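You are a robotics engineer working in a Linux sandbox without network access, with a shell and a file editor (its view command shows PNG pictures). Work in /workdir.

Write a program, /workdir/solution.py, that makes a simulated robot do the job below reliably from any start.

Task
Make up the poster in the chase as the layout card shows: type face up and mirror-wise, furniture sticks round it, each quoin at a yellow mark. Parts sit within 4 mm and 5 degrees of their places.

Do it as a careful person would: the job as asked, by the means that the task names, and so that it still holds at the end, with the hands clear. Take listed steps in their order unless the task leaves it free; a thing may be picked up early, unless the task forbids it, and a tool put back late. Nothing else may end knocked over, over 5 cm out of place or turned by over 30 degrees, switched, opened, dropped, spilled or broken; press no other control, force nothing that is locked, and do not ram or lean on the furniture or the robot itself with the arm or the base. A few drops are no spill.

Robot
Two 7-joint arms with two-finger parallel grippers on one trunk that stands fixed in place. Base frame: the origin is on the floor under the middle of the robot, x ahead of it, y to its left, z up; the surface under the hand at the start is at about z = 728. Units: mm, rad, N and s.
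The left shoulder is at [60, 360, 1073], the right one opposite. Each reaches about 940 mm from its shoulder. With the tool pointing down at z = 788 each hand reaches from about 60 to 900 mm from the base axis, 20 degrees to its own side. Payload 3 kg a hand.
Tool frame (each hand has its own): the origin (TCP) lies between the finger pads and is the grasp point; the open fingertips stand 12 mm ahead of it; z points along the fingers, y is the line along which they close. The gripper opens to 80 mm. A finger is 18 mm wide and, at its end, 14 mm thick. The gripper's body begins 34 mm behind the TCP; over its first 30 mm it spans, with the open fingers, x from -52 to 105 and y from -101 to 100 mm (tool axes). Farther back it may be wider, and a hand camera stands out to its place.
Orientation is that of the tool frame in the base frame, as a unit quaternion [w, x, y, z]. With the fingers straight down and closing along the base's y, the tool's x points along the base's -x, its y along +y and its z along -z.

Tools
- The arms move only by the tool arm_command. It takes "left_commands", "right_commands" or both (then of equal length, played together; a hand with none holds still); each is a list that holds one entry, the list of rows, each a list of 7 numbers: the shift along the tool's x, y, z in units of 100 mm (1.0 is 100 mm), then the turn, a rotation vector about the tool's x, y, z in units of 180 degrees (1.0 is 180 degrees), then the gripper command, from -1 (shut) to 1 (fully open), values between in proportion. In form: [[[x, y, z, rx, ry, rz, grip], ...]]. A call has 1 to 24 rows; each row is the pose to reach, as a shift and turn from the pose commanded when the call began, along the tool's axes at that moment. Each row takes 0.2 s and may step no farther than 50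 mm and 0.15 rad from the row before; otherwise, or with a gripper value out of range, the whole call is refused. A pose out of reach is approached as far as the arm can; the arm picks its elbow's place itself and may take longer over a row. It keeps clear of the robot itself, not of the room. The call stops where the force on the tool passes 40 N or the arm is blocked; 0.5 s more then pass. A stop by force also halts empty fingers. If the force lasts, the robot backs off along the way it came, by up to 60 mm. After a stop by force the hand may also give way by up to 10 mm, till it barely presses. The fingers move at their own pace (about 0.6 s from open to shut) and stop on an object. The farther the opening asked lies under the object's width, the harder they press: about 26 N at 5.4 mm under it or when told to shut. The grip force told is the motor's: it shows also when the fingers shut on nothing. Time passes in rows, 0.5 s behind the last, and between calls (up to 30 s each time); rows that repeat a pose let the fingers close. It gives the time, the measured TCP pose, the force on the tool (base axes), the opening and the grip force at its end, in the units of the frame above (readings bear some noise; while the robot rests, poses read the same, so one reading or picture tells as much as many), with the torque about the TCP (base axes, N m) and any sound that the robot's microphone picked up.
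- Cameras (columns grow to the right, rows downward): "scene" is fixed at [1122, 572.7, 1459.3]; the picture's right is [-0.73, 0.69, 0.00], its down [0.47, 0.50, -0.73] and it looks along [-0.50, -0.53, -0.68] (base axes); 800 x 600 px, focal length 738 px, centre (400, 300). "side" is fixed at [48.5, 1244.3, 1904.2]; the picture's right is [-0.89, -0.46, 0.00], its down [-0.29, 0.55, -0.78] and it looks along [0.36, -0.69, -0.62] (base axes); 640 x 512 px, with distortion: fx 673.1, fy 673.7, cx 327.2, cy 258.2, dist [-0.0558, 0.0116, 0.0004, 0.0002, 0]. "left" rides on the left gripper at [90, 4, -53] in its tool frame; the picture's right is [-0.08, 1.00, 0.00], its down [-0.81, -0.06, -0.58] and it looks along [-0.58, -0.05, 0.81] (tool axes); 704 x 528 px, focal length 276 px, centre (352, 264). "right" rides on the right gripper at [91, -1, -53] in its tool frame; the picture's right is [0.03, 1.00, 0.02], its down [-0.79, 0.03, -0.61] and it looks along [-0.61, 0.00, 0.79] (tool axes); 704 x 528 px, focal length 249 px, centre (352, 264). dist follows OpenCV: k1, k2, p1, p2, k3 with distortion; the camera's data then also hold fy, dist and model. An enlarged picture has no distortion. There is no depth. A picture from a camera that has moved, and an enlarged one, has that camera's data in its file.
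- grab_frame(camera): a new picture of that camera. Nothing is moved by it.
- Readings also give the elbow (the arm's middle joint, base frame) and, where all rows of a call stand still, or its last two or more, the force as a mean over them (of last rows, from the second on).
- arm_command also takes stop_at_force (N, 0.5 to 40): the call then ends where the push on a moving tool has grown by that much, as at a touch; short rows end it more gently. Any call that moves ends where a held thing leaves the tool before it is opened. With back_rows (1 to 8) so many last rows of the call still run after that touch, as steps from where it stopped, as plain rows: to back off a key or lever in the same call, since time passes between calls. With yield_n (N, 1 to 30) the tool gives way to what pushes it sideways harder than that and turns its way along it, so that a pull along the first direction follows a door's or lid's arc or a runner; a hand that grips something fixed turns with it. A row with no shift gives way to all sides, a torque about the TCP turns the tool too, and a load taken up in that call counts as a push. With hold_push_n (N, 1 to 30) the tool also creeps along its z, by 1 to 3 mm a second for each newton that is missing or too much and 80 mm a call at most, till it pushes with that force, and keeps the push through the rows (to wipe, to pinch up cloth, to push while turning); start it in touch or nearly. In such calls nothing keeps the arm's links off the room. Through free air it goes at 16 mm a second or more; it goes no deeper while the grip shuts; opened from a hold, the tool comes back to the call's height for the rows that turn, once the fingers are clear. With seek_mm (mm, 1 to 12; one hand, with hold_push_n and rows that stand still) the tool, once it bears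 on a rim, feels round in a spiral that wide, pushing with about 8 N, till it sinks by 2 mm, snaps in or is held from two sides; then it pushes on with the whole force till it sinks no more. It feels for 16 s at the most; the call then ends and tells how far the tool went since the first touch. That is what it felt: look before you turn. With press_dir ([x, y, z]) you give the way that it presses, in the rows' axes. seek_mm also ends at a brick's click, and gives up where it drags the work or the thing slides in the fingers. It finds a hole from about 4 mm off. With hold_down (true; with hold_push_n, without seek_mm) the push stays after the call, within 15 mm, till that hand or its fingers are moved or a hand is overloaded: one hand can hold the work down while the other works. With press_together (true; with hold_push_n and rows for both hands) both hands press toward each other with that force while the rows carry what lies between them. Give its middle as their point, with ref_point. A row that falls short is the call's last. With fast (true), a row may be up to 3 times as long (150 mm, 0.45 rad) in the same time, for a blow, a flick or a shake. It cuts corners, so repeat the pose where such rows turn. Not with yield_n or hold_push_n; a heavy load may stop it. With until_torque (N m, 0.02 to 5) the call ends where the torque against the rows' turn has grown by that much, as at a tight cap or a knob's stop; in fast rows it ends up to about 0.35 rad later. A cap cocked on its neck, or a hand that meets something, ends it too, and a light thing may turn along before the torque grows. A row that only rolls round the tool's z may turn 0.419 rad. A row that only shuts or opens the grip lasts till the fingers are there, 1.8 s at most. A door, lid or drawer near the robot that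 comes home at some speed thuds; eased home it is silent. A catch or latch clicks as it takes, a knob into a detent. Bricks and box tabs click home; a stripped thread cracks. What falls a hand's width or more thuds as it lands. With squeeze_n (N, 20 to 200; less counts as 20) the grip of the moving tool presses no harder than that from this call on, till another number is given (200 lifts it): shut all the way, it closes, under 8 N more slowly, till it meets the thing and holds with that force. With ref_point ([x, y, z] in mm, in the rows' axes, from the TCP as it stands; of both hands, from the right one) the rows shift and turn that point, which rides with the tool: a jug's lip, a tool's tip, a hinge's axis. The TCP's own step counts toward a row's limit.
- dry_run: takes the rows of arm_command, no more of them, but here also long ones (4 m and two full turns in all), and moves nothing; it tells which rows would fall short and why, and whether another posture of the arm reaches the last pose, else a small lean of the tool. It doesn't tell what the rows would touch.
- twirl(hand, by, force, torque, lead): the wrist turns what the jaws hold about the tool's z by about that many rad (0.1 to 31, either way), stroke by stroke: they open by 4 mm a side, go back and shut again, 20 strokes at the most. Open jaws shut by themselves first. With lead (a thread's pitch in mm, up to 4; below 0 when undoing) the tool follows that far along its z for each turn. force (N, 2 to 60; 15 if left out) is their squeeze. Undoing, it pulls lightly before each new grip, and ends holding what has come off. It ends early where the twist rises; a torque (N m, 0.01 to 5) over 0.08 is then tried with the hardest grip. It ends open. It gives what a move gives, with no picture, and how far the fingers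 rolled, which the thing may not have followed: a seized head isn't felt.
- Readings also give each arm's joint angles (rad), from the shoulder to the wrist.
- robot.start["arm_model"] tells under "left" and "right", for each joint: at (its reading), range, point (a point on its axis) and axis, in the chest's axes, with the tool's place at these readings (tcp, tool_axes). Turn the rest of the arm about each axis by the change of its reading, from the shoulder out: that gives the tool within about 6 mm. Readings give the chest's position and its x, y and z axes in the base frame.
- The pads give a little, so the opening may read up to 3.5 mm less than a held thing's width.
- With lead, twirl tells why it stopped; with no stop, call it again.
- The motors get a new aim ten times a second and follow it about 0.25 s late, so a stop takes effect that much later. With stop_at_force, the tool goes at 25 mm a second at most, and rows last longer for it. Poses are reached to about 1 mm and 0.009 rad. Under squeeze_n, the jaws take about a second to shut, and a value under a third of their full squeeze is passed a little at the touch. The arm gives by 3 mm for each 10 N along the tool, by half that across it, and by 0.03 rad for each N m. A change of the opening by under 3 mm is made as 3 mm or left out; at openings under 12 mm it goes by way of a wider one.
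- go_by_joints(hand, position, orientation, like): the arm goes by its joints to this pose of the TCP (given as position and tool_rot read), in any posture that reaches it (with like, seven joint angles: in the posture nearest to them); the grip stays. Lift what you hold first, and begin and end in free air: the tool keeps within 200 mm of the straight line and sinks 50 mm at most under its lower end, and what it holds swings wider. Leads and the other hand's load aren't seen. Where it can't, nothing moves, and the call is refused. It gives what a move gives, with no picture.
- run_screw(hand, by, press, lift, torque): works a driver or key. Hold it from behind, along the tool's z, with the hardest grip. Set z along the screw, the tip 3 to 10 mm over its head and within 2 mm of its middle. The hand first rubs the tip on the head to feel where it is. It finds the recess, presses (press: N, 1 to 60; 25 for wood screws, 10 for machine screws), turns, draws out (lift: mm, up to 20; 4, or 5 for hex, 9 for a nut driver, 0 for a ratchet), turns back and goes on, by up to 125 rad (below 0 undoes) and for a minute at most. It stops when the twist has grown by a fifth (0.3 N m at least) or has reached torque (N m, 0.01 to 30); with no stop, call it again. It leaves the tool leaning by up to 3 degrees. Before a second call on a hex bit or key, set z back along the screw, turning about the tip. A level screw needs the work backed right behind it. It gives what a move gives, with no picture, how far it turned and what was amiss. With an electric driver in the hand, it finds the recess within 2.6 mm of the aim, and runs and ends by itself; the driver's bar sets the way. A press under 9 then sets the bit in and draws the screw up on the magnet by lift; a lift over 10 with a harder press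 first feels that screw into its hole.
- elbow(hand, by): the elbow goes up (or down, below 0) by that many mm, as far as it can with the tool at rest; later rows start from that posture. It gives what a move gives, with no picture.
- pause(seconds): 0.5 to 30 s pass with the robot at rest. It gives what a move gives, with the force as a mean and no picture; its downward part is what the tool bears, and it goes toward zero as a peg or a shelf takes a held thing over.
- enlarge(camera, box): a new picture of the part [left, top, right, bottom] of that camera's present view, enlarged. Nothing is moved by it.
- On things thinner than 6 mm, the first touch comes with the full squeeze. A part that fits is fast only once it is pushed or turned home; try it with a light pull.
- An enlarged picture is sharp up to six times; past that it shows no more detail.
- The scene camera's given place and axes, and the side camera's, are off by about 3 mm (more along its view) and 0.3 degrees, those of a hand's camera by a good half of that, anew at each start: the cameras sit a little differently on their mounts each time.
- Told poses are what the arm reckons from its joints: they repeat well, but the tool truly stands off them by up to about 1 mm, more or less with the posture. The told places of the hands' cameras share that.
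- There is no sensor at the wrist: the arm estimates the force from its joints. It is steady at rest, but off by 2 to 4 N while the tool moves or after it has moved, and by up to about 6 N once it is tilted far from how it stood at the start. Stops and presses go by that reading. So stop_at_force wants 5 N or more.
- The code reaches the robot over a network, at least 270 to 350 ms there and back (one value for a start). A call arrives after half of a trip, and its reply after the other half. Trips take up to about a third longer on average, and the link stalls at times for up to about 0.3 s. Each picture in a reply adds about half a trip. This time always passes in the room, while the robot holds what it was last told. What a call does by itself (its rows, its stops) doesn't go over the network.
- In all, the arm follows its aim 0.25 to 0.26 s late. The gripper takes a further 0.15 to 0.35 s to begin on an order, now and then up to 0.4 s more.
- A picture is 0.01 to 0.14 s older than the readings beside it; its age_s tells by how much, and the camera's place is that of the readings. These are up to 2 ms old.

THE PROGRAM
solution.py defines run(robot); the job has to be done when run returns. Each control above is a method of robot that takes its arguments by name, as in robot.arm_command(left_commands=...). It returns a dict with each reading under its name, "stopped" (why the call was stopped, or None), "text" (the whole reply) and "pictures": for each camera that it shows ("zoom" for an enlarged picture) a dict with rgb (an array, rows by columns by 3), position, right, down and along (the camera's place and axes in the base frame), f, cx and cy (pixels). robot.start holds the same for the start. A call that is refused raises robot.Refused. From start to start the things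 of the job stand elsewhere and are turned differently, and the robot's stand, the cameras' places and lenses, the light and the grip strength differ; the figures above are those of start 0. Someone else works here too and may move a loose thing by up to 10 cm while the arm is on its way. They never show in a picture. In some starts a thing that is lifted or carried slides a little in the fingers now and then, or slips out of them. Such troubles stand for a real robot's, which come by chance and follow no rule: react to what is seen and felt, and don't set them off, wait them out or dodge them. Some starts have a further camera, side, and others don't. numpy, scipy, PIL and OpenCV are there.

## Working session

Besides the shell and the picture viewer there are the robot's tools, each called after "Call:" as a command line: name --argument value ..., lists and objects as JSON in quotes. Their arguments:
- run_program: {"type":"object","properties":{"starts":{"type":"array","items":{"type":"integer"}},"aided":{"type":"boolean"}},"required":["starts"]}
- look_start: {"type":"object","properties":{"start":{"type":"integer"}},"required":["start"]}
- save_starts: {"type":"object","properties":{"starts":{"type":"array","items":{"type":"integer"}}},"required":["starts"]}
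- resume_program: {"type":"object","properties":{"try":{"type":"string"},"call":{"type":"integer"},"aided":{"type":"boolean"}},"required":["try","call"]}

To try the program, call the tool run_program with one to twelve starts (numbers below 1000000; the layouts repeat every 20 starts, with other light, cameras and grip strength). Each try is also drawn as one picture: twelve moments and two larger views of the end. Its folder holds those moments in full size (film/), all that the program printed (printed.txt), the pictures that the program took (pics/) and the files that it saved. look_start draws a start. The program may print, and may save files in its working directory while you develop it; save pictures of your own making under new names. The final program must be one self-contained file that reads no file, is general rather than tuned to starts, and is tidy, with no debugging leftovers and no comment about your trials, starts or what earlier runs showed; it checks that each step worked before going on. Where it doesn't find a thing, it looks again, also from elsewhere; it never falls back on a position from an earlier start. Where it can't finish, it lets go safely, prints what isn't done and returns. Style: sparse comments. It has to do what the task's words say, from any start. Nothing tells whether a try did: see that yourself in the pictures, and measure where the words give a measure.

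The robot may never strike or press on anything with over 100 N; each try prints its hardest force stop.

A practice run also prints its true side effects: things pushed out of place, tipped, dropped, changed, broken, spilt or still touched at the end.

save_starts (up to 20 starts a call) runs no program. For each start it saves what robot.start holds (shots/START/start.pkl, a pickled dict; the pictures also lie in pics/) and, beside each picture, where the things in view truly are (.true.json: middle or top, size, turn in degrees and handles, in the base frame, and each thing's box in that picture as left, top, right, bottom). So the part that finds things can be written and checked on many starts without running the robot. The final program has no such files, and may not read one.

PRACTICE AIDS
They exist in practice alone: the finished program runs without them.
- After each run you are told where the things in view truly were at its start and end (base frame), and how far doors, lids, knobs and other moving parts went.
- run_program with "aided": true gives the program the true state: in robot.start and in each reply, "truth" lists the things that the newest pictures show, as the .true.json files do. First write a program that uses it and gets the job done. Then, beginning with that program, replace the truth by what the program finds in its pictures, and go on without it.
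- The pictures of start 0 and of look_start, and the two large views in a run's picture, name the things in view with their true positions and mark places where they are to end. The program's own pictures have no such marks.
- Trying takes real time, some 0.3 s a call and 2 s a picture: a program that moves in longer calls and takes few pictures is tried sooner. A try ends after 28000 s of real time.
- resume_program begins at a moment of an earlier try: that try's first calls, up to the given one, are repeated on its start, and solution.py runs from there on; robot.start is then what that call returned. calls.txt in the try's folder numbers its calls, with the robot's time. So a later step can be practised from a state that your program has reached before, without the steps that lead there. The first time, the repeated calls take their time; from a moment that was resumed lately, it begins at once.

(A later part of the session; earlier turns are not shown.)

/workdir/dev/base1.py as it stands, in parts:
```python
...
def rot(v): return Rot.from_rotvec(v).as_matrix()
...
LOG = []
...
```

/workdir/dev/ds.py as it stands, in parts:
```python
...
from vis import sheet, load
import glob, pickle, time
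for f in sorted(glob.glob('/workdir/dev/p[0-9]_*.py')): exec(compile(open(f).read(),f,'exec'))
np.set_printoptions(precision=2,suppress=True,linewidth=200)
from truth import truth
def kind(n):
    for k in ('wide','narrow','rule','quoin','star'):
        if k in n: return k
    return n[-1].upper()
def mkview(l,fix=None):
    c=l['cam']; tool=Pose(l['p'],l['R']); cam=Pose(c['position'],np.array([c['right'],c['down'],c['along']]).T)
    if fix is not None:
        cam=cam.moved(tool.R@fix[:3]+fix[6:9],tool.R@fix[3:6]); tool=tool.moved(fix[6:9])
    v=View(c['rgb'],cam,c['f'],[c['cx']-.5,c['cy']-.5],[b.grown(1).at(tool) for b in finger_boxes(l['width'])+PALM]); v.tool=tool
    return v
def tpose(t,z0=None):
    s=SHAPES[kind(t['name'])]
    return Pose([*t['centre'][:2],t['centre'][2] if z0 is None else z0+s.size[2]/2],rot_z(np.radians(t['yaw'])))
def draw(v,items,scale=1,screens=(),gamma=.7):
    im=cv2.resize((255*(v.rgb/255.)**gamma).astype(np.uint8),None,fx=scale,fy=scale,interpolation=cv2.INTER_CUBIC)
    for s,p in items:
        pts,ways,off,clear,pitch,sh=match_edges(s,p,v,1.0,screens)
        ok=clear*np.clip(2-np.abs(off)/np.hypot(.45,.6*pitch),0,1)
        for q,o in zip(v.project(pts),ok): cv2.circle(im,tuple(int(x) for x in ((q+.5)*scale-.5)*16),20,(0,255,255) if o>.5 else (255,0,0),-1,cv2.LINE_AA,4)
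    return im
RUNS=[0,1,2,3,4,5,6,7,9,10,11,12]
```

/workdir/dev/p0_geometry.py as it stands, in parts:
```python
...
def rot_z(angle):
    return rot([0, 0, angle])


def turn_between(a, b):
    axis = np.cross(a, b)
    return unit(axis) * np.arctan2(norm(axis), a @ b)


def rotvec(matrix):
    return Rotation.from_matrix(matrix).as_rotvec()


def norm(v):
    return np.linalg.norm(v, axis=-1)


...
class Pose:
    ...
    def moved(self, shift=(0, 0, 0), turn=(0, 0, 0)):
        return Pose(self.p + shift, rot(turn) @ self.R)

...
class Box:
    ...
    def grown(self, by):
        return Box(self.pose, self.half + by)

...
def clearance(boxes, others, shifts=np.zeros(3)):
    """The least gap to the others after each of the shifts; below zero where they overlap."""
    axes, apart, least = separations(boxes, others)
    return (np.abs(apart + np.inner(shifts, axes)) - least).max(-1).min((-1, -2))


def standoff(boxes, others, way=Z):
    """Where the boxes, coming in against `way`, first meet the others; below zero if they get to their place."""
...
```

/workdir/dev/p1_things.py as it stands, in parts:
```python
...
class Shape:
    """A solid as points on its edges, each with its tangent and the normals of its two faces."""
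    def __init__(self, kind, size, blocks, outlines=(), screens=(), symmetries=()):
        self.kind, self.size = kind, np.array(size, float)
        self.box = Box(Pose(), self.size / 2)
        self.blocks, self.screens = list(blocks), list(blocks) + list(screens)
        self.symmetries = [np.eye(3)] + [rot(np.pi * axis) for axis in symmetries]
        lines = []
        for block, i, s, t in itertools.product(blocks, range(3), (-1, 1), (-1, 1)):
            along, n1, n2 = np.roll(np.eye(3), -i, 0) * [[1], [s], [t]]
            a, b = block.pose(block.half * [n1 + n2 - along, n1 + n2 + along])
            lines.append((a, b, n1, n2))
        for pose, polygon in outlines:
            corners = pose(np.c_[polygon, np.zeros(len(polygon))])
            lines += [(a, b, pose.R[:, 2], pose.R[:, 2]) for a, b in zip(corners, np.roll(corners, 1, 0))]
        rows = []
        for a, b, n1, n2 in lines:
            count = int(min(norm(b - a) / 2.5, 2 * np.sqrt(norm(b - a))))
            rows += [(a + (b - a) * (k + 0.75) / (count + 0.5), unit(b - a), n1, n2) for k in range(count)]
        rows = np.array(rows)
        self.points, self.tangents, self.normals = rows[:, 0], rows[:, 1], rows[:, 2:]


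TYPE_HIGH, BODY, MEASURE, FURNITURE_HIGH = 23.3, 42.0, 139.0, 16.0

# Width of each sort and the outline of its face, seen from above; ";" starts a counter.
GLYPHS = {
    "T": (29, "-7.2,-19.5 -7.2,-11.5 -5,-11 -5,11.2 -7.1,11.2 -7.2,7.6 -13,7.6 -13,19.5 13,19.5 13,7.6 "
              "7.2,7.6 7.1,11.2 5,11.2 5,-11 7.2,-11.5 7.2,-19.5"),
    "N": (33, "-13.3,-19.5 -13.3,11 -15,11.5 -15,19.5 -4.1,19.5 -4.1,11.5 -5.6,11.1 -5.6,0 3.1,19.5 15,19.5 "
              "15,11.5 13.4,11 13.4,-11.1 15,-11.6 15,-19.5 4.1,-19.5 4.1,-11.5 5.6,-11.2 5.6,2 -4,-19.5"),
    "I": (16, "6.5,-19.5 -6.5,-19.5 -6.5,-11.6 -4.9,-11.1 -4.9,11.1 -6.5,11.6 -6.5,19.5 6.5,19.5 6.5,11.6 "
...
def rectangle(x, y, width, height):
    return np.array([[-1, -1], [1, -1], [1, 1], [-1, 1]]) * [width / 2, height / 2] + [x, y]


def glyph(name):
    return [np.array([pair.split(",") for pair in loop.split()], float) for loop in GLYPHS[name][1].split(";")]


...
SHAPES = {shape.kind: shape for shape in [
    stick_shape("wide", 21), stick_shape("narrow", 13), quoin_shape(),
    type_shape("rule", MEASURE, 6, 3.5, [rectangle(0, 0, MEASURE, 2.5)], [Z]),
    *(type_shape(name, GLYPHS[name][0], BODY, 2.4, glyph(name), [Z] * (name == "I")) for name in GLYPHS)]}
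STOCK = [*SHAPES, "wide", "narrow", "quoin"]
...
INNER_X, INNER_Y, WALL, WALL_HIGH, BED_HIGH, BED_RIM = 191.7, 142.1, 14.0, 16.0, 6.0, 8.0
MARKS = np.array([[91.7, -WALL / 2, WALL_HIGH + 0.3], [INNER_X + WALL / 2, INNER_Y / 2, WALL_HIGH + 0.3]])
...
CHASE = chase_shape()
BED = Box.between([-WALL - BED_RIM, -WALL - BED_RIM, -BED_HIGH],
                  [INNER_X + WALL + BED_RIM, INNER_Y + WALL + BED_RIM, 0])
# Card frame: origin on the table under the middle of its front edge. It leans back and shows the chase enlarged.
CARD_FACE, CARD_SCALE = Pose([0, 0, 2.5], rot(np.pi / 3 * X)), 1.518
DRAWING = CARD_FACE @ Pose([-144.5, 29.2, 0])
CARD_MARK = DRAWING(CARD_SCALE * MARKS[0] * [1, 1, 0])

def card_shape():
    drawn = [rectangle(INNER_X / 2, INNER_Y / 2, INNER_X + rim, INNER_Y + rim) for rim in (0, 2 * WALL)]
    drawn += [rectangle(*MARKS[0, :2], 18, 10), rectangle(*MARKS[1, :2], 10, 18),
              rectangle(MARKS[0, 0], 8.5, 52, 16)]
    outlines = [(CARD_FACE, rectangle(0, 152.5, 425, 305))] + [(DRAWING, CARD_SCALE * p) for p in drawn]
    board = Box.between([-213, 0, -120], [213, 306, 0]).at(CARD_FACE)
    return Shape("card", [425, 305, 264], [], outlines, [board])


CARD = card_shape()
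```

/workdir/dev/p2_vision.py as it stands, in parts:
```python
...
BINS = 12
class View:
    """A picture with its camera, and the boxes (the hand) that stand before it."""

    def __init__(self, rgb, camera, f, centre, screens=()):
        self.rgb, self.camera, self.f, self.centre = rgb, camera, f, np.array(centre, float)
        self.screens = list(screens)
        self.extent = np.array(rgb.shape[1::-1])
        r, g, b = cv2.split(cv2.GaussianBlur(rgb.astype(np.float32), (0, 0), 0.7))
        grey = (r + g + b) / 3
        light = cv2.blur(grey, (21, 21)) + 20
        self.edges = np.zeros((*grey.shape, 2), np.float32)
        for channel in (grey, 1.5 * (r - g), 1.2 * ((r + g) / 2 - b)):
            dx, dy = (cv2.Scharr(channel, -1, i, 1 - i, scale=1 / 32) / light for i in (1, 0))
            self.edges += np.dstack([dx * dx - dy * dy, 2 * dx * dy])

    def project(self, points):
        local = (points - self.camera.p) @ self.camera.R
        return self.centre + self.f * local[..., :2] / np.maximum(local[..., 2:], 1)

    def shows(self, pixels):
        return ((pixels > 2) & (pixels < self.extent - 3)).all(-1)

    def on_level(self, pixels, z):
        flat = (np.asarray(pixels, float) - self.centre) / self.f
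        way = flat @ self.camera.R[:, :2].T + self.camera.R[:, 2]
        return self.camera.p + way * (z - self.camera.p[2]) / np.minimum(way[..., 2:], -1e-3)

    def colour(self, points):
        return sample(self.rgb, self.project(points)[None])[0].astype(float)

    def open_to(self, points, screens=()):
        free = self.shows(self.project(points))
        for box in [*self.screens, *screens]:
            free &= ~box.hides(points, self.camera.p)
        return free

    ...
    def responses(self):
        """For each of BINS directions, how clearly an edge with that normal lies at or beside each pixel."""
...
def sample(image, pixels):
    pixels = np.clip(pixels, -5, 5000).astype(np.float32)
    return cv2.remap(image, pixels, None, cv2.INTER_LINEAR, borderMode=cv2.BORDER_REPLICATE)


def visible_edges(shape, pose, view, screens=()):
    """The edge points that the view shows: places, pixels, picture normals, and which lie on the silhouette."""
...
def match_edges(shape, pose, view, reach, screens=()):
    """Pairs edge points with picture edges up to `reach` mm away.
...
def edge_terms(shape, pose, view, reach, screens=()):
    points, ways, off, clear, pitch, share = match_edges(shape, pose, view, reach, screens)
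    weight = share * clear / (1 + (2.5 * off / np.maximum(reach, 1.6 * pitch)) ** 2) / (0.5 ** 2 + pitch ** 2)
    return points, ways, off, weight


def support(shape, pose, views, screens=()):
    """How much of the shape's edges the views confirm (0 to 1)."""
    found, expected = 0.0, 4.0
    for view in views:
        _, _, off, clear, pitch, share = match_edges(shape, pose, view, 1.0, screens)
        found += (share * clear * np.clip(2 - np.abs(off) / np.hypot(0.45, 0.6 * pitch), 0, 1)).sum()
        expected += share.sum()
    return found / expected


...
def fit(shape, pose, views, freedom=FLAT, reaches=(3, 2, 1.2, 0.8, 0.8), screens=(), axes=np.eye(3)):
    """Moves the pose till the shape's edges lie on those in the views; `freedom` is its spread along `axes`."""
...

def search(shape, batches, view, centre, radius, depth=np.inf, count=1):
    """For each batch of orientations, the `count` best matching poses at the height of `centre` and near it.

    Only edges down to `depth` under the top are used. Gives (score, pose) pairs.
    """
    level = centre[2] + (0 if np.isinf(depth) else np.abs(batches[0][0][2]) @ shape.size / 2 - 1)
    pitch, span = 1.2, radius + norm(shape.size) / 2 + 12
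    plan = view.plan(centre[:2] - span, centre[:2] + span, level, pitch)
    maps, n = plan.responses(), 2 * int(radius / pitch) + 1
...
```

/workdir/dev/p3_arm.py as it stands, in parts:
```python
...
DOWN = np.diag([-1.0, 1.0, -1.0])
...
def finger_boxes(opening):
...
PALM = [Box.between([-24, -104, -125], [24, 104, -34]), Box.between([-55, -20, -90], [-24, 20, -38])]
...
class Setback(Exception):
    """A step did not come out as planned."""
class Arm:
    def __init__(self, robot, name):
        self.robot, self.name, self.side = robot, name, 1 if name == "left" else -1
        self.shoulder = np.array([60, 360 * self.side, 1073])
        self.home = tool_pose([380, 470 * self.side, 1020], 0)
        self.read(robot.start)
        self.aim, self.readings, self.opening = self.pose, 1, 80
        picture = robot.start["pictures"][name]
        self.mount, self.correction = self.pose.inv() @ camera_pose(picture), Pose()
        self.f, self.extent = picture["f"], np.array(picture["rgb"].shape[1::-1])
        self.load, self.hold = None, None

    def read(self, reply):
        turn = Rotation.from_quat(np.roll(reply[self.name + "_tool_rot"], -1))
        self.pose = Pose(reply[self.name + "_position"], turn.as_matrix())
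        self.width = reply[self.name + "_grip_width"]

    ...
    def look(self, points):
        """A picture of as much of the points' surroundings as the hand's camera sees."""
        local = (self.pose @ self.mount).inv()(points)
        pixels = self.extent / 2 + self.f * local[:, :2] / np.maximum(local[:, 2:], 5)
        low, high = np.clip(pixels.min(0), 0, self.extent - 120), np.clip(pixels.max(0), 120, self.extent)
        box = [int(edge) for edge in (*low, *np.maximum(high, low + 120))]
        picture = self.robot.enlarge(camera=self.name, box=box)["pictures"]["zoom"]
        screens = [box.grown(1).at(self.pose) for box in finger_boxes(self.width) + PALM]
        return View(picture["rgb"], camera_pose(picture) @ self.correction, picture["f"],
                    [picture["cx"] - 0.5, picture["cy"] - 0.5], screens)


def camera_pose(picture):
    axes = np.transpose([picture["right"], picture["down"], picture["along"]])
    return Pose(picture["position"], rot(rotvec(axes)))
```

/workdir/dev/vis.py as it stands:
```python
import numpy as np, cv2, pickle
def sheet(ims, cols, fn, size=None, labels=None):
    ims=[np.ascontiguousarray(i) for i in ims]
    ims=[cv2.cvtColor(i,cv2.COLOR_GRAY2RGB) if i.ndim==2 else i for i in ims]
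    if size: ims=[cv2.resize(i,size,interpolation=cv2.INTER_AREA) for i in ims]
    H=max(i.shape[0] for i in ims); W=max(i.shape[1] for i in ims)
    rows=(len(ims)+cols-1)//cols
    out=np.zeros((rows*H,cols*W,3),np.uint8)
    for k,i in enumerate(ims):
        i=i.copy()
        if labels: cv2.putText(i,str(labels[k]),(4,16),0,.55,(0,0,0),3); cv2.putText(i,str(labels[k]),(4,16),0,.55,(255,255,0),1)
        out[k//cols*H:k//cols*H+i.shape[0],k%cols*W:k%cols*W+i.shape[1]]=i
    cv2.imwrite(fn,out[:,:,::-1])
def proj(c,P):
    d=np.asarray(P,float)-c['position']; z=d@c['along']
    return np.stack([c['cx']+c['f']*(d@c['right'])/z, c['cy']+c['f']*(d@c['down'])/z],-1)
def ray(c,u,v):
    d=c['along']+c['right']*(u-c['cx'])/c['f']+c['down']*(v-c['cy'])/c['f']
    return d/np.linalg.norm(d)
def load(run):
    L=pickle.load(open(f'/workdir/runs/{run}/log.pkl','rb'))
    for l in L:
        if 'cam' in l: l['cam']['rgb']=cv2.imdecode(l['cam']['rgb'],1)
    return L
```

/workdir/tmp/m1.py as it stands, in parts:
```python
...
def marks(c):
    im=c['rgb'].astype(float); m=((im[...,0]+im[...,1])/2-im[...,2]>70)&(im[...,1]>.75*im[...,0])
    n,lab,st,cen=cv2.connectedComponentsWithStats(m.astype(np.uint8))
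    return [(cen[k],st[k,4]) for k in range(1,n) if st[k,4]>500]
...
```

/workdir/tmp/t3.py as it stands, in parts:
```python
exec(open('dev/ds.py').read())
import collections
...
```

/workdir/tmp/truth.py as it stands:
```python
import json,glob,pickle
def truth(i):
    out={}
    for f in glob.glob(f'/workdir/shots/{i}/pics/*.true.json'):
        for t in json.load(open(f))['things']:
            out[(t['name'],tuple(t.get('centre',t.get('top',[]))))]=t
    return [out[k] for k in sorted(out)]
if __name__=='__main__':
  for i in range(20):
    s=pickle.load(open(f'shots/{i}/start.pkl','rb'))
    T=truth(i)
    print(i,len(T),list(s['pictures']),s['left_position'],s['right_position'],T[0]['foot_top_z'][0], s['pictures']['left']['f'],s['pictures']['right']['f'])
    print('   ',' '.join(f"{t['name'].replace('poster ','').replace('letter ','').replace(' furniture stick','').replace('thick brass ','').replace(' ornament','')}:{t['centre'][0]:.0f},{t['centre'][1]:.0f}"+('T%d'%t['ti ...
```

```bash
cd /workdir && python3 - <<'E'
s=open('dev/p2_vision.py').read()
a=s.index("def search(")
s=s[:a]+'''def search(shape, up, view, centre, radius, count):
    """The `count` poses near `centre`, resting at its height with direction `up` on top, that match the view best."""
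    flat = np.abs(up).max() > 0.99
    height, pitch, span = np.abs(up) @ shape.size, 1.2, radius + norm(shape.size) / 2 + 12
    plan = view.plan(centre[:2] - span, centre[:2] + span, centre[2] + (height - 1 if flat else 0.7 * height), pitch)
    maps, n, middle = plan.responses(), 2 * int(radius / pitch) + 1, centre + height / 2 * Z
    circle = np.pi if any(np.allclose(turn @ up, up) for turn in shape.symmetries[1:]) else 2 * np.pi
    turns = [rot_z(yaw) @ (rot(turn_between(up, Z)) if up[2] > -0.99 else DOWN)
             for yaw in np.linspace(0, circle, int(circle * norm(shape.size) / 5), endpoint=False)]
    best, which = np.zeros((2, n, n), np.uint16)
    for index, turn in enumerate(turns):
        points, pixels, normals, _ = visible_edges(shape, Pose(middle, turn), plan)
        used = np.flatnonzero(points[:, 2] > centre[2] + (height - 4 if flat else -1))
        if len(used) < 15:
            continue
        used = used[np.linspace(0, len(used) - 1, 80).astype(int)]
        bins = np.rint(np.arctan2(normals[used, 1], normals[used, 0]) * BINS / np.pi).astype(int) % BINS
        total = np.zeros((n, n), np.uint16)
        for k, (u, v) in zip(bins, np.clip(np.rint(pixels[used]).astype(int) - n // 2, 0, plan.extent - n)):
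            total += maps[k][v:v + n, u:u + n]
        which[total > best] = index
        best = np.maximum(best, total)
    shifts = pitch * np.dstack([*np.meshgrid(np.arange(n) - n // 2, n // 2 - np.arange(n)), np.zeros((n, n))])
    found = []
    for _ in range(count):
        peak = np.unravel_index(best.argmax(), best.shape)
        turn = turns[which[peak]]
        found.append((best[peak] / 8000, Pose(middle + shifts[peak], turn)))
        best[(np.abs((shifts - shifts[peak]) @ turn) < 0.4 * shape.size + 1).all(-1)] = 0
    return found


def yellow_spots(view):
    r, g, b = cv2.split(cv2.blur(view.rgb, (3, 3)).astype(np.float32))
    yellow = (g - b > 0.2 * g + 12) & (g > 0.68 * r) & (r > 0.8 * g)
    _, _, stats, centres = cv2.connectedComponentsWithStats(yellow.astype(np.uint8))
    return centres[(stats[:, 4] > 40) & (stats[:, 4] > 0.45 * stats[:, 2] * stats[:, 3])]


def find_marked(shape, marks, view, levels, freedom):
    """Finds an upright thing by its two yellow marks; gives its support and pose."""
    spots = yellow_spots(view)
    first, second = (np.array([view.on_level(spots, z + mark[2]) for z in levels]) for mark in marks)
    between = second[:, None] - first[:, :, None]
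    misfit = np.abs(norm(between) - norm(marks[1] - marks[0]))
    found = [(0, None)]
    for i, j in np.argwhere(misfit.min(0) < 6):
        k = misfit[:, i, j].argmin()
        turn = rot_z(np.arctan2(*between[k, i, j, 1::-1]) - np.arctan2(*(marks[1] - marks[0])[1::-1]))
        pose = fit(shape, Pose(first[k, i] - turn @ marks[0], turn), [view], freedom, (6, 4, 2.5, 1.5))
        found.append((support(shape, pose, [view], slack=1.2) * view.open_to(pose(shape.points)).mean() ** 0.5, pose))
    return max(found, key=lambda pair: pair[0])


def calibrate(chase, views, floor):
    """Fits the chase, known by touch to lie at height `floor`, together with the camera's error on its mount."""
    start, state, told = Pose([*chase.p[:2], floor], chase.R), np.zeros(12), [view.camera for view in views]
    spread = np.array([20, 20, 0.2, 0.002, 0.002, 0.5, 1.7, 1.7, 2.2, 0.003, 0.003, 0.003])
    chase = start
    for reach in (7, 6, 5, 4, 3, 2, 1.5, 1.5):
        normal, pull = np.eye(12), -state
        for view in views:
            points, ways, off, weight = edge_terms(CHASE, chase, view, reach)
            rows = spread * np.c_[ways, np.cross(points - chase.p, ways), -ways @ view.camera.R,
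                                  -np.cross(points - view.camera.p, ways) @ view.camera.R]
            # The arm's own error shifts each view a little; that shift is solved out.
            coupling = rows.T * weight @ ways @ np.linalg.inv(ways.T * weight @ ways + np.eye(3) / 0.2 ** 2)
            reduced = (rows.T - coupling @ ways.T) * weight
            normal, pull = normal + reduced @ rows, pull + reduced @ off
        state = state + np.linalg.solve(normal, pull)
        shift, turn, offset, swing = np.split(state * spread, 4)
        chase, correction = start.moved(shift, turn), Pose(offset, rot(swing))
        for view, camera in zip(views, told):
            view.camera = camera @ correction
    return chase, correction


'''
s=s.replace("def support(shape, pose, views, screens=()):","def support(shape, pose, views, screens=(), slack=0.45):")
s=s.replace("match_edges(shape, pose, view, 1.0, screens)","match_edges(shape, pose, view, 2.2 * slack, screens)").replace("np.hypot(0.45, 0.6 * pitch)","np.hypot(slack, 0.6 * pitch)")
s=s.replace("def __init__(self, rgb, camera, f, centre, screens=()):","def __init__(self, rgb, camera, f, centre, screens=(), grey=(1, 1, 1)):")
s=s.replace("self.screens = list(screens)\n        self.extent","self.screens, self.grey = list(screens), grey\n        self.extent")
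s=s.replace("""        grey = (r + g + b) / 3
        light = cv2.blur(grey, (21, 21)) + 20
        self.edges = np.zeros((*grey.shape, 2), np.float32)
        for channel in (grey,""","""        mean = (r + g + b) / 3
        light = cv2.blur(mean, (21, 21)) + 20
        self.edges = np.zeros((*mean.shape, 2), np.float32)
        for channel in (mean,""")
s=s.replace('''    def colour(self, points):
        return sample(self.rgb, self.project(points)[None])[0].astype(float)
''','''    def warmth(self, points):
        """About zero on steel and on the bench, well above it on wood and brass."""
        r, g, b = (sample(self.rgb, self.project(points)[None])[0] / self.grey).T
        return (r - b) / (r + g + b + 1e-6)
''')
open('dev/p2_vision.py','w').write(s)
s=open('dev/p1_things.py').read()
s=s.replace("CARD_MARK = DRAWING(CARD_SCALE * MARKS[0] * [1, 1, 0])","CARD_MARKS = DRAWING(CARD_SCALE * MARKS * [1, 1, 0])")
s=s.rstrip()+'''

GAP, WIDE, NARROW, RULE, QUOIN = 0.3, *(SHAPES[kind].size[1] for kind in ("wide", "narrow", "rule", "quoin"))


class Slot:
    """A part's place in the chase frame, and where it comes to lie when pushed up to the head and the left."""

    def __init__(self, name, kind, packed, play, pushes, upright=False):
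        self.name, self.shape, self.pushes = name, SHAPES[kind], pushes
        self.packed = Pose([*packed, self.shape.size[2] / 2], rot_z(np.pi / 2 * upright))
        self.place = self.packed.moved([*play, 0])


def sort_slot(kind, line, before):
    x = WIDE + sum(GLYPHS[name][0] for name in before) + GLYPHS[kind][0] / 2
    y = INNER_Y - WIDE - BODY / 2 - line * (BODY + RULE)
    return Slot("sort " + kind, kind, (x, y), (GAP * (len(before) + 2), -GAP * (2 + 2 * line)), [-X, Y])


def forme(lines):
    """The slots in the order of work: head and left sticks, the type, the other sticks, the quoins."""
    middle, foot = WIDE + MEASURE / 2, INNER_Y - WIDE - 2 * BODY - RULE - NARROW
    side = WIDE + MEASURE + NARROW
    upper, lower = ([sort_slot(kind, n, line[:k]) for k, kind in enumerate(line)] for n, line in enumerate(lines))
    return [Slot("left stick", "wide", (WIDE / 2, INNER_Y / 2), (GAP, 0), [-X], True),
            Slot("head stick", "wide", (middle, INNER_Y - WIDE / 2), (4 * GAP, -GAP), [-X, Y]),
            *upper,
            Slot("rule", "rule", (middle, INNER_Y - WIDE - BODY - RULE / 2), (4 * GAP, -3 * GAP), [-X, Y]),
            *lower,
            Slot("right stick", "narrow", (side - NARROW / 2, INNER_Y / 2), (7 * GAP, 0), [-X], True),
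            Slot("foot stick", "narrow", (middle, foot + NARROW / 2), (4 * GAP, -5 * GAP), [-X, Y]),
            Slot("foot quoin", "quoin", (MARKS[0, 0], foot / 2), (0, GAP + (QUOIN - foot) / 2), []),
            Slot("right quoin", "quoin", ((side + INNER_X) / 2, MARKS[1, 1]),
                 ((INNER_X - side - QUOIN) / 2 - GAP, 0), [], True)]


'''
s=s.replace('''            Slot("right stick", "narrow", (side - NARROW / 2, INNER_Y / 2), (7 * GAP, 0), [-X], True),
            Slot("foot stick", "narrow", (middle, foot + NARROW / 2), (4 * GAP, -5 * GAP), [-X, Y]),
''','''            Slot("foot stick", "narrow", (middle, foot + NARROW / 2), (4 * GAP, -5 * GAP), [-X, Y]),
            Slot("right stick", "narrow", (side - NARROW / 2, INNER_Y / 2), (7 * GAP, 0), [-X], True),
''')
open('dev/p1_things.py','w').write(s)
s=open('dev/p2_vision.py').read()
s+='''def read_card(card, view):
    """The sorts of both lines from left to right as the card draws them, or None where it can't be read."""
    lines, left = [[], []], list(GLYPHS)
    for n, line in enumerate(lines):
        while left and sum(GLYPHS[name][0] for name in line) < MEASURE:
            scores = []
            for name in left:
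                drawn = Shape(name, np.ones(3), [], [(Pose(), CARD_SCALE * polygon) for polygon in glyph(name)])
                pose = card @ DRAWING @ Pose(CARD_SCALE * sort_slot(name, n, line).place.p * [1, 1, 0])
                pose = fit(drawn, pose, [view], (3, 3, 3, 0.002, 0.002, 0.002), (4, 3, 2, 1))
                scores.append(support(drawn, pose, [view], slack=0.7))
            LOG("card", left[np.argmax(scores)], np.sort(scores)[::-1][:2], level=2)  #DBG
            if max(scores) < 0.6:
                return None
            line.append(left.pop(np.argmax(scores)))
    return lines if all(sum(GLYPHS[name][0] for name in line) == MEASURE for line in lines) else None


'''
open('dev/p2_vision.py','w').write(s)
s=open('dev/p3_arm.py').read()
s=s.replace("picture[\"cy\"] - 0.5], screens)","picture[\"cy\"] - 0.5], screens, self.grey)")
s=s.replace("self.mount, self.correction = self.pose.inv() @ camera_pose(picture), Pose()","self.mount, self.correction, self.grey = self.pose.inv() @ camera_pose(picture), Pose(), np.ones(3)")
open('dev/p3_arm.py','w').write(s)
s=open('dev/ds.py').read()
s=s.replace("import glob, pickle, time\n","import glob, pickle, time\ndef LOG(*a,level=1): print(*a)\n")
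open('dev/ds.py','w').write(s)
E
cat > tmp/t4.py <<'E'
exec(open('dev/ds.py').read())
L=pickle.load(open('runs/003_start8/log.pkl','rb'))
def pv(c): return View(c['rgb'],camera_pose(c),c['f'],[c['cx']-.5,c['cy']-.5])
v=pv(L[6][2]); sc,card=find_marked(CARD,CARD_MARKS,v,[729.4],(20,20,2,.01,.01,.5)); print(sc,card.p,rotvec(card.R)); print(read_card(card,v))
ims=[draw(v,[(CARD,card)])]
for r in RUNS:
    L=load(f'006_start{r}'); T=truth(r); z0=T[0]['foot_top_z'][0]
    for h in ('left','right'):
        V=[mkview(l) for l in L if l['tag'] in('survey','chase') and l['hand']==h]; t0=time.time()
        sc,ch=max((find_marked(CHASE,MARKS,v,734+np.arange(-18,19,3.),(20,20,10,.002,.002,.5)) for v in V[:2]),key=lambda p:p[0])
        c2,cor=calibrate(ch,V,z0+6)
        s=pickle.load(open(f'shots/{r}/start.pkl','rb')); v=pv(s['pictures'][h]); v.camera=v.camera@cor
        tool=Pose(s[h+'_position'],DOWN); v.screens=[b.grown(1).at(tool) for b in finger_boxes(80)+PALM]
        cs,card=find_marked(CARD,CARD_MARKS,v,[z0],(20,20,2,.01,.01,.5))
        print(r,h[0],'%.2f'%sc,ch.p-[0,0,z0+6],'|',c2.p-[0,0,z0+6],'%.4f'%c2.yaw,cor.p,1000*rotvec(cor.R),'%.2f'%support(CHASE,c2,V),'| card %.2f'%cs,(card.p-[0,0,z0]).round(),'%.3f'%card.yaw) if card else print(r,h,'no card',sc)
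        if r==3 and card: ims.append(draw(v,[(CARD,card)]))
sheet(ims[:2],2,'tmp/a.png')
E
time python3 tmp/t4.py
```

```text
0.9415239727674611 [797.91 111.24 729.44] [ 0.   -0.   -1.49]
card T [0.91 0.44]
card N [0.88 0.47]
card I [0.85 0.56]
card R [0.91 0.78]
card P [0.92 0.4 ]
card star [0.86 0.41]
card E [0.94 0.78]
card L [0.91 0.41]
card A [0.91 0.3 ]
card S [0.94]
[['T', 'N', 'I', 'R', 'P'], ['star', 'E', 'L', 'A', 'S']]
0 l 0.93 [584.26 130.29  -2.59] | [585.94 130.26  -0.02] -1.5037 [-0.57  1.85 -1.45] [-1.4   1.8  -1.71] 0.89 | card 0.66 [852.  98.  -1.] -1.655
0 r 0.89 [586.31 127.79  -2.23] | [586.15 130.05  -0.01] -1.5055 [ 1.35  0.67 -1.2 ] [-1.27  2.52 -1.33] 0.87 | card 0.54 [850. 105.   2.] -1.660
1 l 0.90 [506.51  93.62   2.18] | [507.99  96.16   0.02] -1.6147 [1.47 0.57 2.73] [-0.54  3.37  0.47] 0.82 | card 0.09 [607. 259.  -1.] 3.038
1 r 0.90 [506.45  97.37   1.97] | [506.69  96.94   0.02] -1.6129 [0.2  0.04 2.36] [ 1.39 -1.99 -0.22] 0.80 | card 0.12 [486.   6.   1.] -1.878
2 l 0.11 [650.55 -34.32 -27.87] | [651.45 -34.33  -0.03] 0.2892 [ 0.92  1.64 -3.27] [-1.63 -0.62 -0.23] 0.05 | card 0.14 [610. 277.  -1.] -1.530
2 r 0.92 [505.12  41.65  -4.86] | [506.76  43.56  -0.04] -1.5327 [ 1.67  2.93 -3.72] [ 0.    0.72 -0.29] 0.86 | card 0.70 [795.  93.  -1.] -1.618
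3 l 0.93 [498.69  26.27   2.73] | [498.91  27.48   0.03] -1.5795 [ 1.2  -1.16  3.68] [-0.7  -0.37 -1.29] 0.91 | card 0.89 [753. -65.  -1.] -1.532
3 r 0.90 [499.52  29.67   0.22] | [498.43  29.09   0.01] -1.5785 [ 0.25 -0.31  0.69] [ 2.36 -2.1  -1.49] 0.85 | card 0.79 [754. -57.  -1.] -1.530
4 left no card 0.9161587420286159
4 r 0.93 [488.74  86.56  -3.19] | [484.81  88.12  -0.02] -1.2088 [ 0.89 -1.68 -3.  ] [3.61 1.47 4.76] 0.83 | card 0.11 [480. 203.   0.] -1.252
5 l 0.93 [509.19  51.48   3.49] | [509.11  51.67   0.04] -1.3260 [ 0.19 -0.4   4.13] [ 0.7  -1.56  2.75] 0.89 | card 0.79 [839. -25.  -1.] -1.491
5 r 0.92 [511.48  50.72  -4.03] | [508.83  51.91  -0.03] -1.3283 [ 0.82 -1.08 -4.54] [0.17 0.1  0.27] 0.84 | card 0.83 [837. -19.  -1.] -1.492
6 l 0.94 [523.58 139.18   2.82] | [526.23 137.6    0.02] -1.6413 [-1.72  2.67  3.24] [1.19 0.3  2.22] 0.85 | card 0.08 [605. 216.  -1.] -3.033
6 r 0.92 [525.82 136.34  -2.82] | [526.34 137.38  -0.02] -1.6433 [ 0.75  1.45 -2.  ] [-0.76  1.23 -1.45] 0.86 | card 0.80 [781.  33.  -1.] -1.803
7 l 0.85 [510.38  66.54  -3.27] | [512.51  65.87  -0.02] -1.4587 [-0.55  2.09 -0.94] [-1.43  0.2  -4.21] 0.80 | card 0.75 [797. -37.   0.] -1.488
7 r 0.94 [512.72  67.41  -1.55] | [512.5   66.58  -0.01] -1.4599 [ 0.05  0.51 -1.56] [ 0.11 -2.41 -0.26] 0.85 | card 0.11 [ 691. -325.   -1.] 2.761
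9 l 0.93 [530.87  88.29  -2.1 ] | [528.99  89.09  -0.01] -1.5056 [ 1.64 -0.14 -1.24] [ 2.75 -2.86  0.32] 0.85 | card 0.08 [509. 310.   1.] -1.111
9 right no card 0.9421999669757151
10 l 0.92 [526.62 141.11  -0.47] | [528.31 141.56  -0.01] -1.6279 [-0.02  2.64  0.3 ] [2.07 0.5  3.68] 0.87 | card 0.71 [790. -41.  -2.] -1.643
10 r 0.95 [528.25 141.39  -2.41] | [527.98 141.51  -0.02] -1.6267 [ 0.52  0.7  -2.32] [ 0.6  -1.11 -0.15] 0.88 | card 0.89 [787. -34.  -1.] -1.641
11 l 0.94 [463.85  99.71  -1.9 ] | [464.06 100.58  -0.01] -1.3999 [ 0.6   0.8  -0.73] [ 0.68 -1.04  1.08] 0.88 | card 0.14 [827.  55.  -0.] 2.046
11 r 0.93 [464.7   99.54  -0.82] | [464.05 100.73  -0.01] -1.3992 [ 1.73 -0.6  -0.98] [ 0.24 -1.94  0.27] 0.88 | card 0.83 [782.  59.  -2.] -1.487
12 l 0.95 [551.03  57.65  -0.13] | [550.73  59.27   0.  ] -1.5452 [-0.08 -0.31 -0.18] [-0.51  3.25  1.49] 0.88 | card 0.78 [840. -53.  -1.] -1.511
12 r 0.92 [549.9   57.74  -0.86] | [550.69  60.07  -0.  ] -1.5467 [1.48 0.57 0.02] [-0.22  1.16  3.41] 0.83 | card 0.81 [839. -44.  -3.] -1.514
real	0m10.431s
user	0m10.153s
sys	0m0.255s
```

```bash
cd /workdir && python3 - <<'E'
s=open('dev/p1_things.py').read()
s=s.replace("Pose([0, 0, 2.5], rot(np.pi / 3 * X)), 1.518","Pose([0, 0, 6], rot(np.pi / 3 * X)), 1.5").replace("[-144.5, 29.2, 0]","[-142.8, 28.9, 0]").replace("rectangle(0, 152.5, 425, 305)","rectangle(0, 150, 420, 300)").replace("Box.between([-213, 0, -120], [213, 306, 0])","Box.between([-211, -7, -120], [211, 302, 0])")
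open('dev/p1_things.py','w').write(s)
E
cat > dev/p4_bench.py <<'E'
# ---------------------------------------------------------------- what lies on the bench

NEAR = (3, 3, 0.5, 0.003, 0.003, 0.1)


class Part:
    def __init__(self, kind):
        self.shape, self.pose, self.last_seen = SHAPES[kind], None, None

    @property
    def box(self):
        return self.shape.box.at(self.pose)

    def lose(self):
        self.pose, self.last_seen = None, self.pose

    def twin_of(self, goal):
        """The one of the goal's symmetric twins that is turned most like this part."""
        return min(self.shape.twins(goal), key=lambda twin: norm(rotvec(twin.R @ self.pose.R.T)))

    def off(self, goal):
        return norm(self.pose.p - goal.p), norm(rotvec(self.twin_of(goal).R @ self.pose.R.T))


class Bench:
    def __init__(self):
        self.chase, self.card, self.table = None, None, 728.0
        self.parts = [Part(kind) for kind in STOCK]

    def known(self, *but):
        return [part for part in self.parts if part.pose and part not in but]

    def floors(self):
        table = Box.between([0, -1500, self.table - 100], [2000, 1500, self.table])
        return [table] + ([BED.at(self.chase)] if self.chase else [])

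    def fixtures(self):
        things = (CHASE, self.chase), (CARD, self.card)
        return [box.at(pose) for shape, pose in things if pose for box in shape.screens]

    def standing(self, *but):
        return self.fixtures() + [part.box for part in self.known(*but)]

    def obstacles(self, *but):
        card = [CARD.screens[0].grown(4).at(self.card)] if self.card else []
        return self.floors() + card + self.standing(*but)

    def screens(self, *but):
        return self.fixtures() + [box.at(part.pose) for part in self.known(*but) for box in part.shape.screens]

    def screens_round(self, box, *but):
        return [other.grown(-0.5) for other in self.screens(*but)
                if norm(other.pose.p - box.pose.p) < norm(other.half) + norm(box.half) + 30]

    def exposure(self, shape, pose, views, screens):
        """The warmth at those points of a part's top that the views show, and the largest share that one shows."""
        up = np.abs(pose.R[2]).argmax()
        points = np.array(list(itertools.product((-0.4, -0.2, 0, 0.2, 0.4), repeat=2)))
        points = pose(np.insert(points, up, 0.5 * np.sign(pose.R[2, up]), 1) * shape.size)
        seen = [view.warmth(points)[view.open_to(points, screens)] for view in views]
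        return np.concatenate(seen), max(map(len, seen)) / len(points)

    def belief(self, shape, pose, views, screens):
        warmth, share = self.exposure(shape, pose, views, screens)
        if share < 0.4 or (shape.size[0] == MEASURE and np.mean(warmth > 0.04) < 0.7):
            return 0.0
        return support(shape, pose, views, screens)

    def refit_chase(self, views, screens=()):
        parts = [part.box for part in self.known()]
        chase = fit(CHASE, self.chase, views, (1, 1, 0.7, 0.001, 0.001, 0.005), screens=[*parts, *screens])
        if support(CHASE, chase, views, [*parts, *screens]) < 0.45:
            raise Setback("the chase is not where it was")
        change, self.chase = chase @ self.chase.inv(), chase
        LOG("   chase", change(chase([95, 70, 0])) - chase([95, 70, 0]), "%.2f" % support(CHASE, chase, views, [*parts, *screens]), level=2)  #DBG
        for part in self.known():
            part.pose = change @ part.pose if self.in_chase(part.pose) else part.pose

    def in_chase(self, pose):
        x, y, _ = self.chase.inv()(pose.p)
        return 0 < x < INNER_X and 0 < y < INNER_Y

    def refresh(self, views, centre, radius, held=()):
        """Measures anew the parts round `centre` that the views show well; those not there count as lost."""
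        for part in self.known():
            if norm(part.pose.p - centre) > radius + part.shape.size[0] / 2:
                continue
            screens = self.screens_round(part.box, part) + list(held)
            if self.exposure(part.shape, part.pose, views, screens)[1] < 0.7:
                continue
            poses = [fit(part.shape, part.pose, views, NEAR, reaches, screens)
                     for reaches in ((1.2, 0.8, 0.8), (4, 3, 2, 1.2, 0.8))]
            beliefs = [self.belief(part.shape, pose, views, screens) for pose in poses]
            LOG("   refresh", part.shape.kind, np.array(beliefs), poses[np.argmax(beliefs)].p - part.pose.p, level=1 if max(beliefs) < 0.6 else 3)  #DBG
            if max(beliefs) > 0.45:
                part.pose = poses[np.argmax(beliefs)]
            else:
                part.lose()

    def recognise(self, parts, views, guesses, least):
        """Gives lost parts the best of the guessed (shape, pose, freedom) that the views bear out."""
        rated = []
        for shape, pose, freedom in guesses:
            screens = self.screens_round(shape.box.at(pose))
            pose = fit(shape, pose, views, freedom, (4, 3, 2, 1.2, 0.8, 0.8), screens)
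            rated.append((self.belief(shape, pose, views, screens), shape, pose))
        for belief, shape, pose in sorted(rated, key=lambda entry: -entry[0]):
            lost = [part for part in parts if part.shape is shape and not part.pose]
            if lost and belief > least and self.has_room(shape, pose):
                LOG("   found", shape.kind, "%.2f" % belief, pose.p, "%.0f" % np.degrees(pose.yaw), pose.R[2], level=2)  #DBG
                lost[0].pose = pose

    def has_room(self, shape, pose, overlap=2.0):
        return clearance([shape.box.at(pose)], self.floors() + self.standing()) > -overlap

    def scan(self, parts, views, windows, least=0.65):
        """Looks in the (view, centre, radius) windows for lost parts that stand face up on the table or the bed."""
        for group in (lambda shape: shape.kind != "rule", lambda shape: shape.kind == "rule"):
            guesses = []
            for shape in dict.fromkeys(part.shape for part in parts if not part.pose and group(part.shape)):
                poses = []
                for view, centre, radius in windows:
                    for score, pose in search(shape, Z, view, np.r_[centre[:2], self.table + 2], radius, 8):
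                        level = self.chase.p[2] if self.in_chase(pose) else self.table
                        pose.p = view.on_level(view.project(pose.p), level + shape.size[2] / 2)
                        if score > 0.6 and self.has_room(shape, pose, 4):
                            poses.append((score, pose))
                for _, pose in sorted(poses, key=lambda entry: -entry[0])[:12]:
                    guesses += [(shape, pose.moved(turn=half * Z), FLAT) for half in (0, np.pi)]
            self.recognise(parts, views, guesses, least)


E
cat > dev/p5_plan.py <<'E'
# ---------------------------------------------------------------- planning

class Grasp:
    """The tool's pose in a part's frame: as it closes, and once the pads have squared the part."""

    def __init__(self, cost, width, tool, skew):
        self.cost, self.width, self.tool = cost, width, tool
        self.approach = tool @ Pose(R=rot(skew * X))


def grasps(part):
    """Ways to pinch the part from above, the plainest first."""
    size, up, found = part.shape.size, part.pose.R[2], []
    for across in range(3):
        if size[across] > 60 or abs(up[across]) > 0.72:
            continue
        along, down = sorted(set(range(3)) - {across}, key=lambda axis: abs(up[axis]))
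        z, spare = -np.sign(up[down]) * np.eye(3)[down], size[along] / 2
        offsets = {0, 3, 8} if spare < 40 else {0, 20, 38, 55}
        offsets = [side * offset for offset in offsets for side in (1, -1)[:1 + (offset > 0)] if offset < spare - 3]
        depths = (9, 7.5, 6.3, 13) if size[down] > 20 else (9, 7, 5)
        for sign, offset, depth, lean, skew in itertools.product(
                (1, -1), offsets, depths, (0, 0.2, -0.2, 0.4, -0.4, 0.75), (0, 0.26, -0.26)):
            y = sign * np.eye(3)[across]
            pad = Pose(offset * np.eye(3)[along] + z * (depth - size[down] / 2), np.c_[np.cross(y, z), y, z])
            tool = pad @ Pose(R=rot(lean * Y)) @ Pose(-TIP * Z)
            cost = (abs(offset) * (0.12 if spare > 40 else 0.4) + 1.3 * max(9 - depth, 0) ** 1.3 / 1.5
                    + 0.2 * max(depth - 9, 0) + 25 * abs(lean) + 80 * abs(skew))
            found.append(Grasp(cost, size[across], tool, skew))
    return sorted(found, key=lambda grasp: grasp.cost)


def opening_for(arm, part, grasp, obstacles, margin=1.2):
    """The opening at which the hand gets to this grasp untouched, or None."""
    tool = part.pose @ grasp.approach
    if arm.reaches(tool):
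        for opening in (grasp.width + 10, grasp.width + 5):
            if standoff(arm.boxes(tool, opening, margin), obstacles, -tool.R[:, 2]) < 0:
                return opening
    return None


def entry_for(shape, goal, standing):
    """The pose beside the goal at which a part goes down most clear of its neighbours, and that clearance."""
    steps = np.arange(-5, 5.1, 0.25)
    shifts = np.array(list(itertools.product(steps, steps, [0]))) @ rot_z(goal.yaw).T
    box = shape.box.at(goal)
    near = [other for other in standing if clearance([box], [other]) < 10]
    if not near:
        return goal, 10.0
    gaps = clearance([box], near, shifts)
    best = np.argmax(np.minimum(gaps, 2) - 0.1 * norm(shifts))
    return goal.moved(shifts[best]), gaps[best]


def release_height(arm, tool, width, entry, goal, obstacles):
    """How far over the goal a part must be let go, for the fingers to stay above its neighbours."""
    boxes = arm.boxes(entry @ tool, width, 1.0) + arm.boxes(goal @ tool, width + 4, 1.0)
    return max(standoff(boxes, obstacles), 0.3)


def plan_setting(arms, part, goal, bench, most_cost=60):
    """The cheapest (cost, arm, grasp, goal) that takes the part straight to its place, or None."""
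    obstacles, best = bench.obstacles(part), None
    entry = entry_for(part.shape, goal, bench.standing(part))[0]
    for grasp in grasps(part):
        if grasp.cost > (best[0] if best else most_cost):
            break
        for arm, twin in itertools.product(arms, part.shape.twins(goal)):
            tool = twin @ grasp.tool
            if tool.R[2, 2] > -0.95 or not arm.reaches(tool):
                continue
            opening = opening_for(arm, part, grasp, obstacles)
            if not opening:
                continue
            height = release_height(arm, grasp.tool, grasp.width, twin.moved(entry.p - goal.p), twin, obstacles)
            cost = grasp.cost + height + 0.01 * norm(part.pose.p - arm.shoulder) + 2 * (opening < grasp.width + 8)
            if height < 18 and (not best or cost < best[0]):
                best = cost, arm, grasp, twin
    return best


E
python3 - <<'E'
s=open('/workdir/dev/p1_things.py').read()
s=s.replace('''rows[:, 1], rows[:, 2:]
''','''rows[:, 1], rows[:, 2:]

    def twins(self, pose):
        return [pose @ Pose(R=turn) for turn in self.symmetries]
''')
open('/workdir/dev/p1_things.py','w').write(s)
E
cat > tmp/t5.py <<'E'
exec(open('dev/ds.py').read())
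def LOG(*a,level=1):
    if level<2: print(*a)
    if a[0]=='   found': B.append(float(a[2]))
out={}
for r in RUNS:
    L=load(f'006_start{r}'); T=truth(r); z0=T[0]['foot_top_z'][0]; b=Bench(); b.table=z0; t0=time.time(); B=[]
    VV={h:[mkview(l) for l in L if l['tag'] in('survey','chase') and l['hand']==h] for h in ('left','right')}
    sc,ch=max((find_marked(CHASE,MARKS,v,734+np.arange(-18,19,3.),(20,20,10,.002,.002,.5)) for V in VV.values() for v in V[:2]),key=lambda p:p[0])
    cards=[]
    for h,V in VV.items():
        b.chase,cor=calibrate(ch,V,z0+6)
        g=np.median([sample(v.rgb,v.project(b.chase(np.array([[x,y,0] for x in (60,95,130) for y in (45,70,95)])))[None])[0] for v in V[2:]],axis=(0,1))
        for v in V: v.grey=g
        s=pickle.load(open(f'shots/{r}/start.pkl','rb'));c=s['pictures'][h]; v=View(c['rgb'],camera_pose(c)@cor,c['f'],[c['cx']-.5,c['cy']-.5])
        cards.append(find_marked(CARD,CARD_MARKS,v,[z0],(20,20,2,.01,.01,.5)))
    cs,card=max(cards,key=lambda p:p[0]); b.card=card if cs>.5 else None
    for h,V in VV.items(): b.scan(b.parts,V[:2],[(v,v.on_level(v.extent/2,z0),260) for v in V[:2]])
    errs=[]
    for t in T:
        P=[p for p in b.known() if p.shape.kind==kind(t['name'])]
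        e=min([p.off(tpose(t,z0)) for p in P] or [(999,0)]); errs.append(e)
        if e[0]>2.5 or e[1]>.05: print('  BAD',t['name'],t['centre'],np.array(e))
    print(r,len(b.known()),np.median(errs,0),np.sort(B)[:3],'%.0fs'%(time.time()-t0),[(round(c[0],2),c[1].p.round()) for c in cards if c[0]>.5])
    out[r]=b
pickle.dump({r:(b.chase.p,b.chase.R,b.card and (b.card.p,b.card.R),b.table,[(p.shape.kind,p.pose and (p.pose.p,p.pose.R)) for p in b.parts]) for r,b in out.items()},open('tmp/benches.pkl','wb'))
E
time python3 tmp/t5.py
```

```text
  BAD wide furniture stick [829.0, -285.0, 736.0] [177.26   0.13]
0 16 [0.87 0.01] [0.65 0.7  0.73] 12s [(np.float64(0.66), array([848., 102., 728.]))]
  BAD thick brass rule [576.0, -265.0, 735.0] [999   0]
1 16 [0.8 0. ] [0.72 0.74 0.8 ] 13s []
2 17 [0.78 0.  ] [0.76 0.76 0.76] 12s [(np.float64(0.72), array([790.,  90., 737.]))]
  BAD poster letter n [406.0, 201.0, 734.0] [999   0]
3 16 [1.07 0.  ] [0.7  0.78 0.8 ] 13s [(np.float64(0.88), array([750., -62., 723.])), (np.float64(0.78), array([751., -59., 722.]))]
  BAD poster letter t [796.0, 23.0, 748.0] [999   0]
  BAD wide furniture stick [755.0, -234.0, 744.0] [2.81 0.  ]
4 16 [1.42 0.  ] [0.66 0.68 0.73] 13s []
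  BAD poster letter n [783.0, 262.0, 735.0] [999   0]
  BAD thick brass rule [770.0, 1.0, 735.0] [999   0]
5 15 [1.05 0.01] [0.68 0.74 0.81] 13s [(np.float64(0.8), array([834., -20., 724.])), (np.float64(0.85), array([835., -20., 723.]))]
  BAD poster letter i [776.0, 261.0, 739.0] [999   0]
  BAD poster letter r [849.0, 292.0, 739.0] [999   0]
  BAD thick brass rule [496.0, -178.0, 739.0] [999   0]
6 14 [1. 0.] [0.71 0.74 0.77] 13s [(np.float64(0.83), array([778.,  30., 727.]))]
  BAD thick brass rule [544.0, -267.0, 744.0] [999   0]
  BAD wide furniture stick [789.0, -347.0, 741.0] [179.     0.31]
7 15 [0.96 0.01] [0.66 0.72 0.73] 12s [(np.float64(0.77), array([796., -35., 732.]))]
  BAD thick brass rule [534.0, -244.0, 747.0] [999   0]
9 16 [0.79 0.  ] [0.7  0.72 0.79] 12s []
  BAD thick brass rule [595.0, -188.0, 742.0] [999   0]
10 16 [0.91 0.  ] [0.66 0.71 0.83] 12s [(np.float64(0.7), array([785., -37., 729.])), (np.float64(0.88), array([784., -36., 730.]))]
  BAD narrow furniture stick [501.0, -228.0, 729.0] [999   0]
  BAD narrow furniture stick [556.0, -233.0, 729.0] [999   0]
  BAD thick brass rule [623.0, -203.0, 732.0] [999   0]
11 14 [0.63 0.  ] [0.71 0.75 0.83] 11s [(np.float64(0.86), array([779.,  57., 720.]))]
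  BAD wide furniture stick [771.0, -263.0, 728.0] [237.04   0.1 ]
12 16 [0.84 0.01] [0.74 0.75 0.78] 12s [(np.float64(0.76), array([835., -49., 720.])), (np.float64(0.84), array([835., -48., 719.]))]
real	2m31.534s
user	2m29.891s
sys	0m0.870s
```

```bash
cd /workdir && cat > tmp/t6.py <<'E'
exec(open('dev/ds.py').read())
ims=[]
for r in (1,6,7,9,10,11):
    L=load(f'006_start{r}'); T=truth(r); z0=T[0]['foot_top_z'][0]; b=Bench(); b.table=z0
    V=[mkview(l) for l in L if l['tag'] in('survey','chase') and l['hand']=='right']
    sc,ch=max((find_marked(CHASE,MARKS,v,734+np.arange(-18,19,3.),(20,20,10,.002,.002,.5)) for v in V[:2]),key=lambda p:p[0])
    b.chase,cor=calibrate(ch,V,z0+6)
    g=np.median([sample(v.rgb,v.project(b.chase(np.array([[x,y,0] for x in (60,95,130) for y in (45,70,95)])))[None])[0] for v in V[2:]],axis=(0,1))
    for v in V: v.grey=g
    print(r,g)
    for t in T:
        s=SHAPES[kind(t['name'])]
        if s.kind=='rule' or (r==11 and s.kind=='narrow'):
            p0=tpose(t,z0); p=fit(s,p0,V[:2]); w,sh=b.exposure(s,p,V[:2],[])
            print('  ',s.kind,p.p-p0.p,[round(support(s,p,[v]),2) for v in V[:2]],np.percentile(w,[10,50]),[[(round(sc,2),round(norm(q.p-p.p))) for sc,q in search(s,Z,v,v.on_level(v.extent/2,z0+2),260,8) if norm(q.p-p.p)<40] for v in V[:2]])
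            for v in V[:2]:
                c=v.project(p.p); im=draw(v,[(s,p)],3); ims.append(cv2.getRectSubPix(im,(400,400),tuple(map(float,c*3))))
sheet(ims[:12],4,'tmp/a.png')
E
python3 tmp/t6.py | sed 's/np.float64//g'
```

```text
1 [200. 205. 208.]
   rule [0.33 0.22 0.01] [(0.61), (0.57)] [0.05 0.14] [[((0.79), 2)], [((0.82), 2)]]
6 [212. 196. 203.]
   rule [ 0.07 -0.59  0.03] [(0.52), (0.51)] [0.04 0.15] [[((0.8), 4)], [((0.78), 2)]]
7 [183. 172. 178.]
   rule [-0.12 -0.6   0.23] [(0.42), (0.45)] [0.13 0.3 ] [[((0.81), 2), ((0.71), 36)], [((0.8), 3)]]
9 [233. 227. 211.]
   rule [ 0.16 -0.31  0.13] [(0.53), (0.56)] [0.03 0.15] [[((0.81), 2), ((0.68), 4)], [((0.81), 2)]]
10 [191. 186. 185.]
   rule [0.93 0.1  0.1 ] [(0.51), (0.43)] [0.1  0.23] [[((0.79), 2)], [((0.8), 2)]]
11 [208. 198. 195.]
   narrow [ 0.26 -0.06  0.3 ] [(0.89), (0.79)] [0.02 0.05] [[((0.88), 2)], [((0.88), 2)]]
   narrow [-0.35 -0.97  0.55] [(0.89), (0.83)] [0.02 0.04] [[((0.88), 1)], [((0.88), 2)]]
   rule [ 0.64 -0.48 -0.04] [(0.73), (0.51)] [0.07 0.23] [[((0.77), 3), ((0.76), 7)], [((0.78), 3)]]
```

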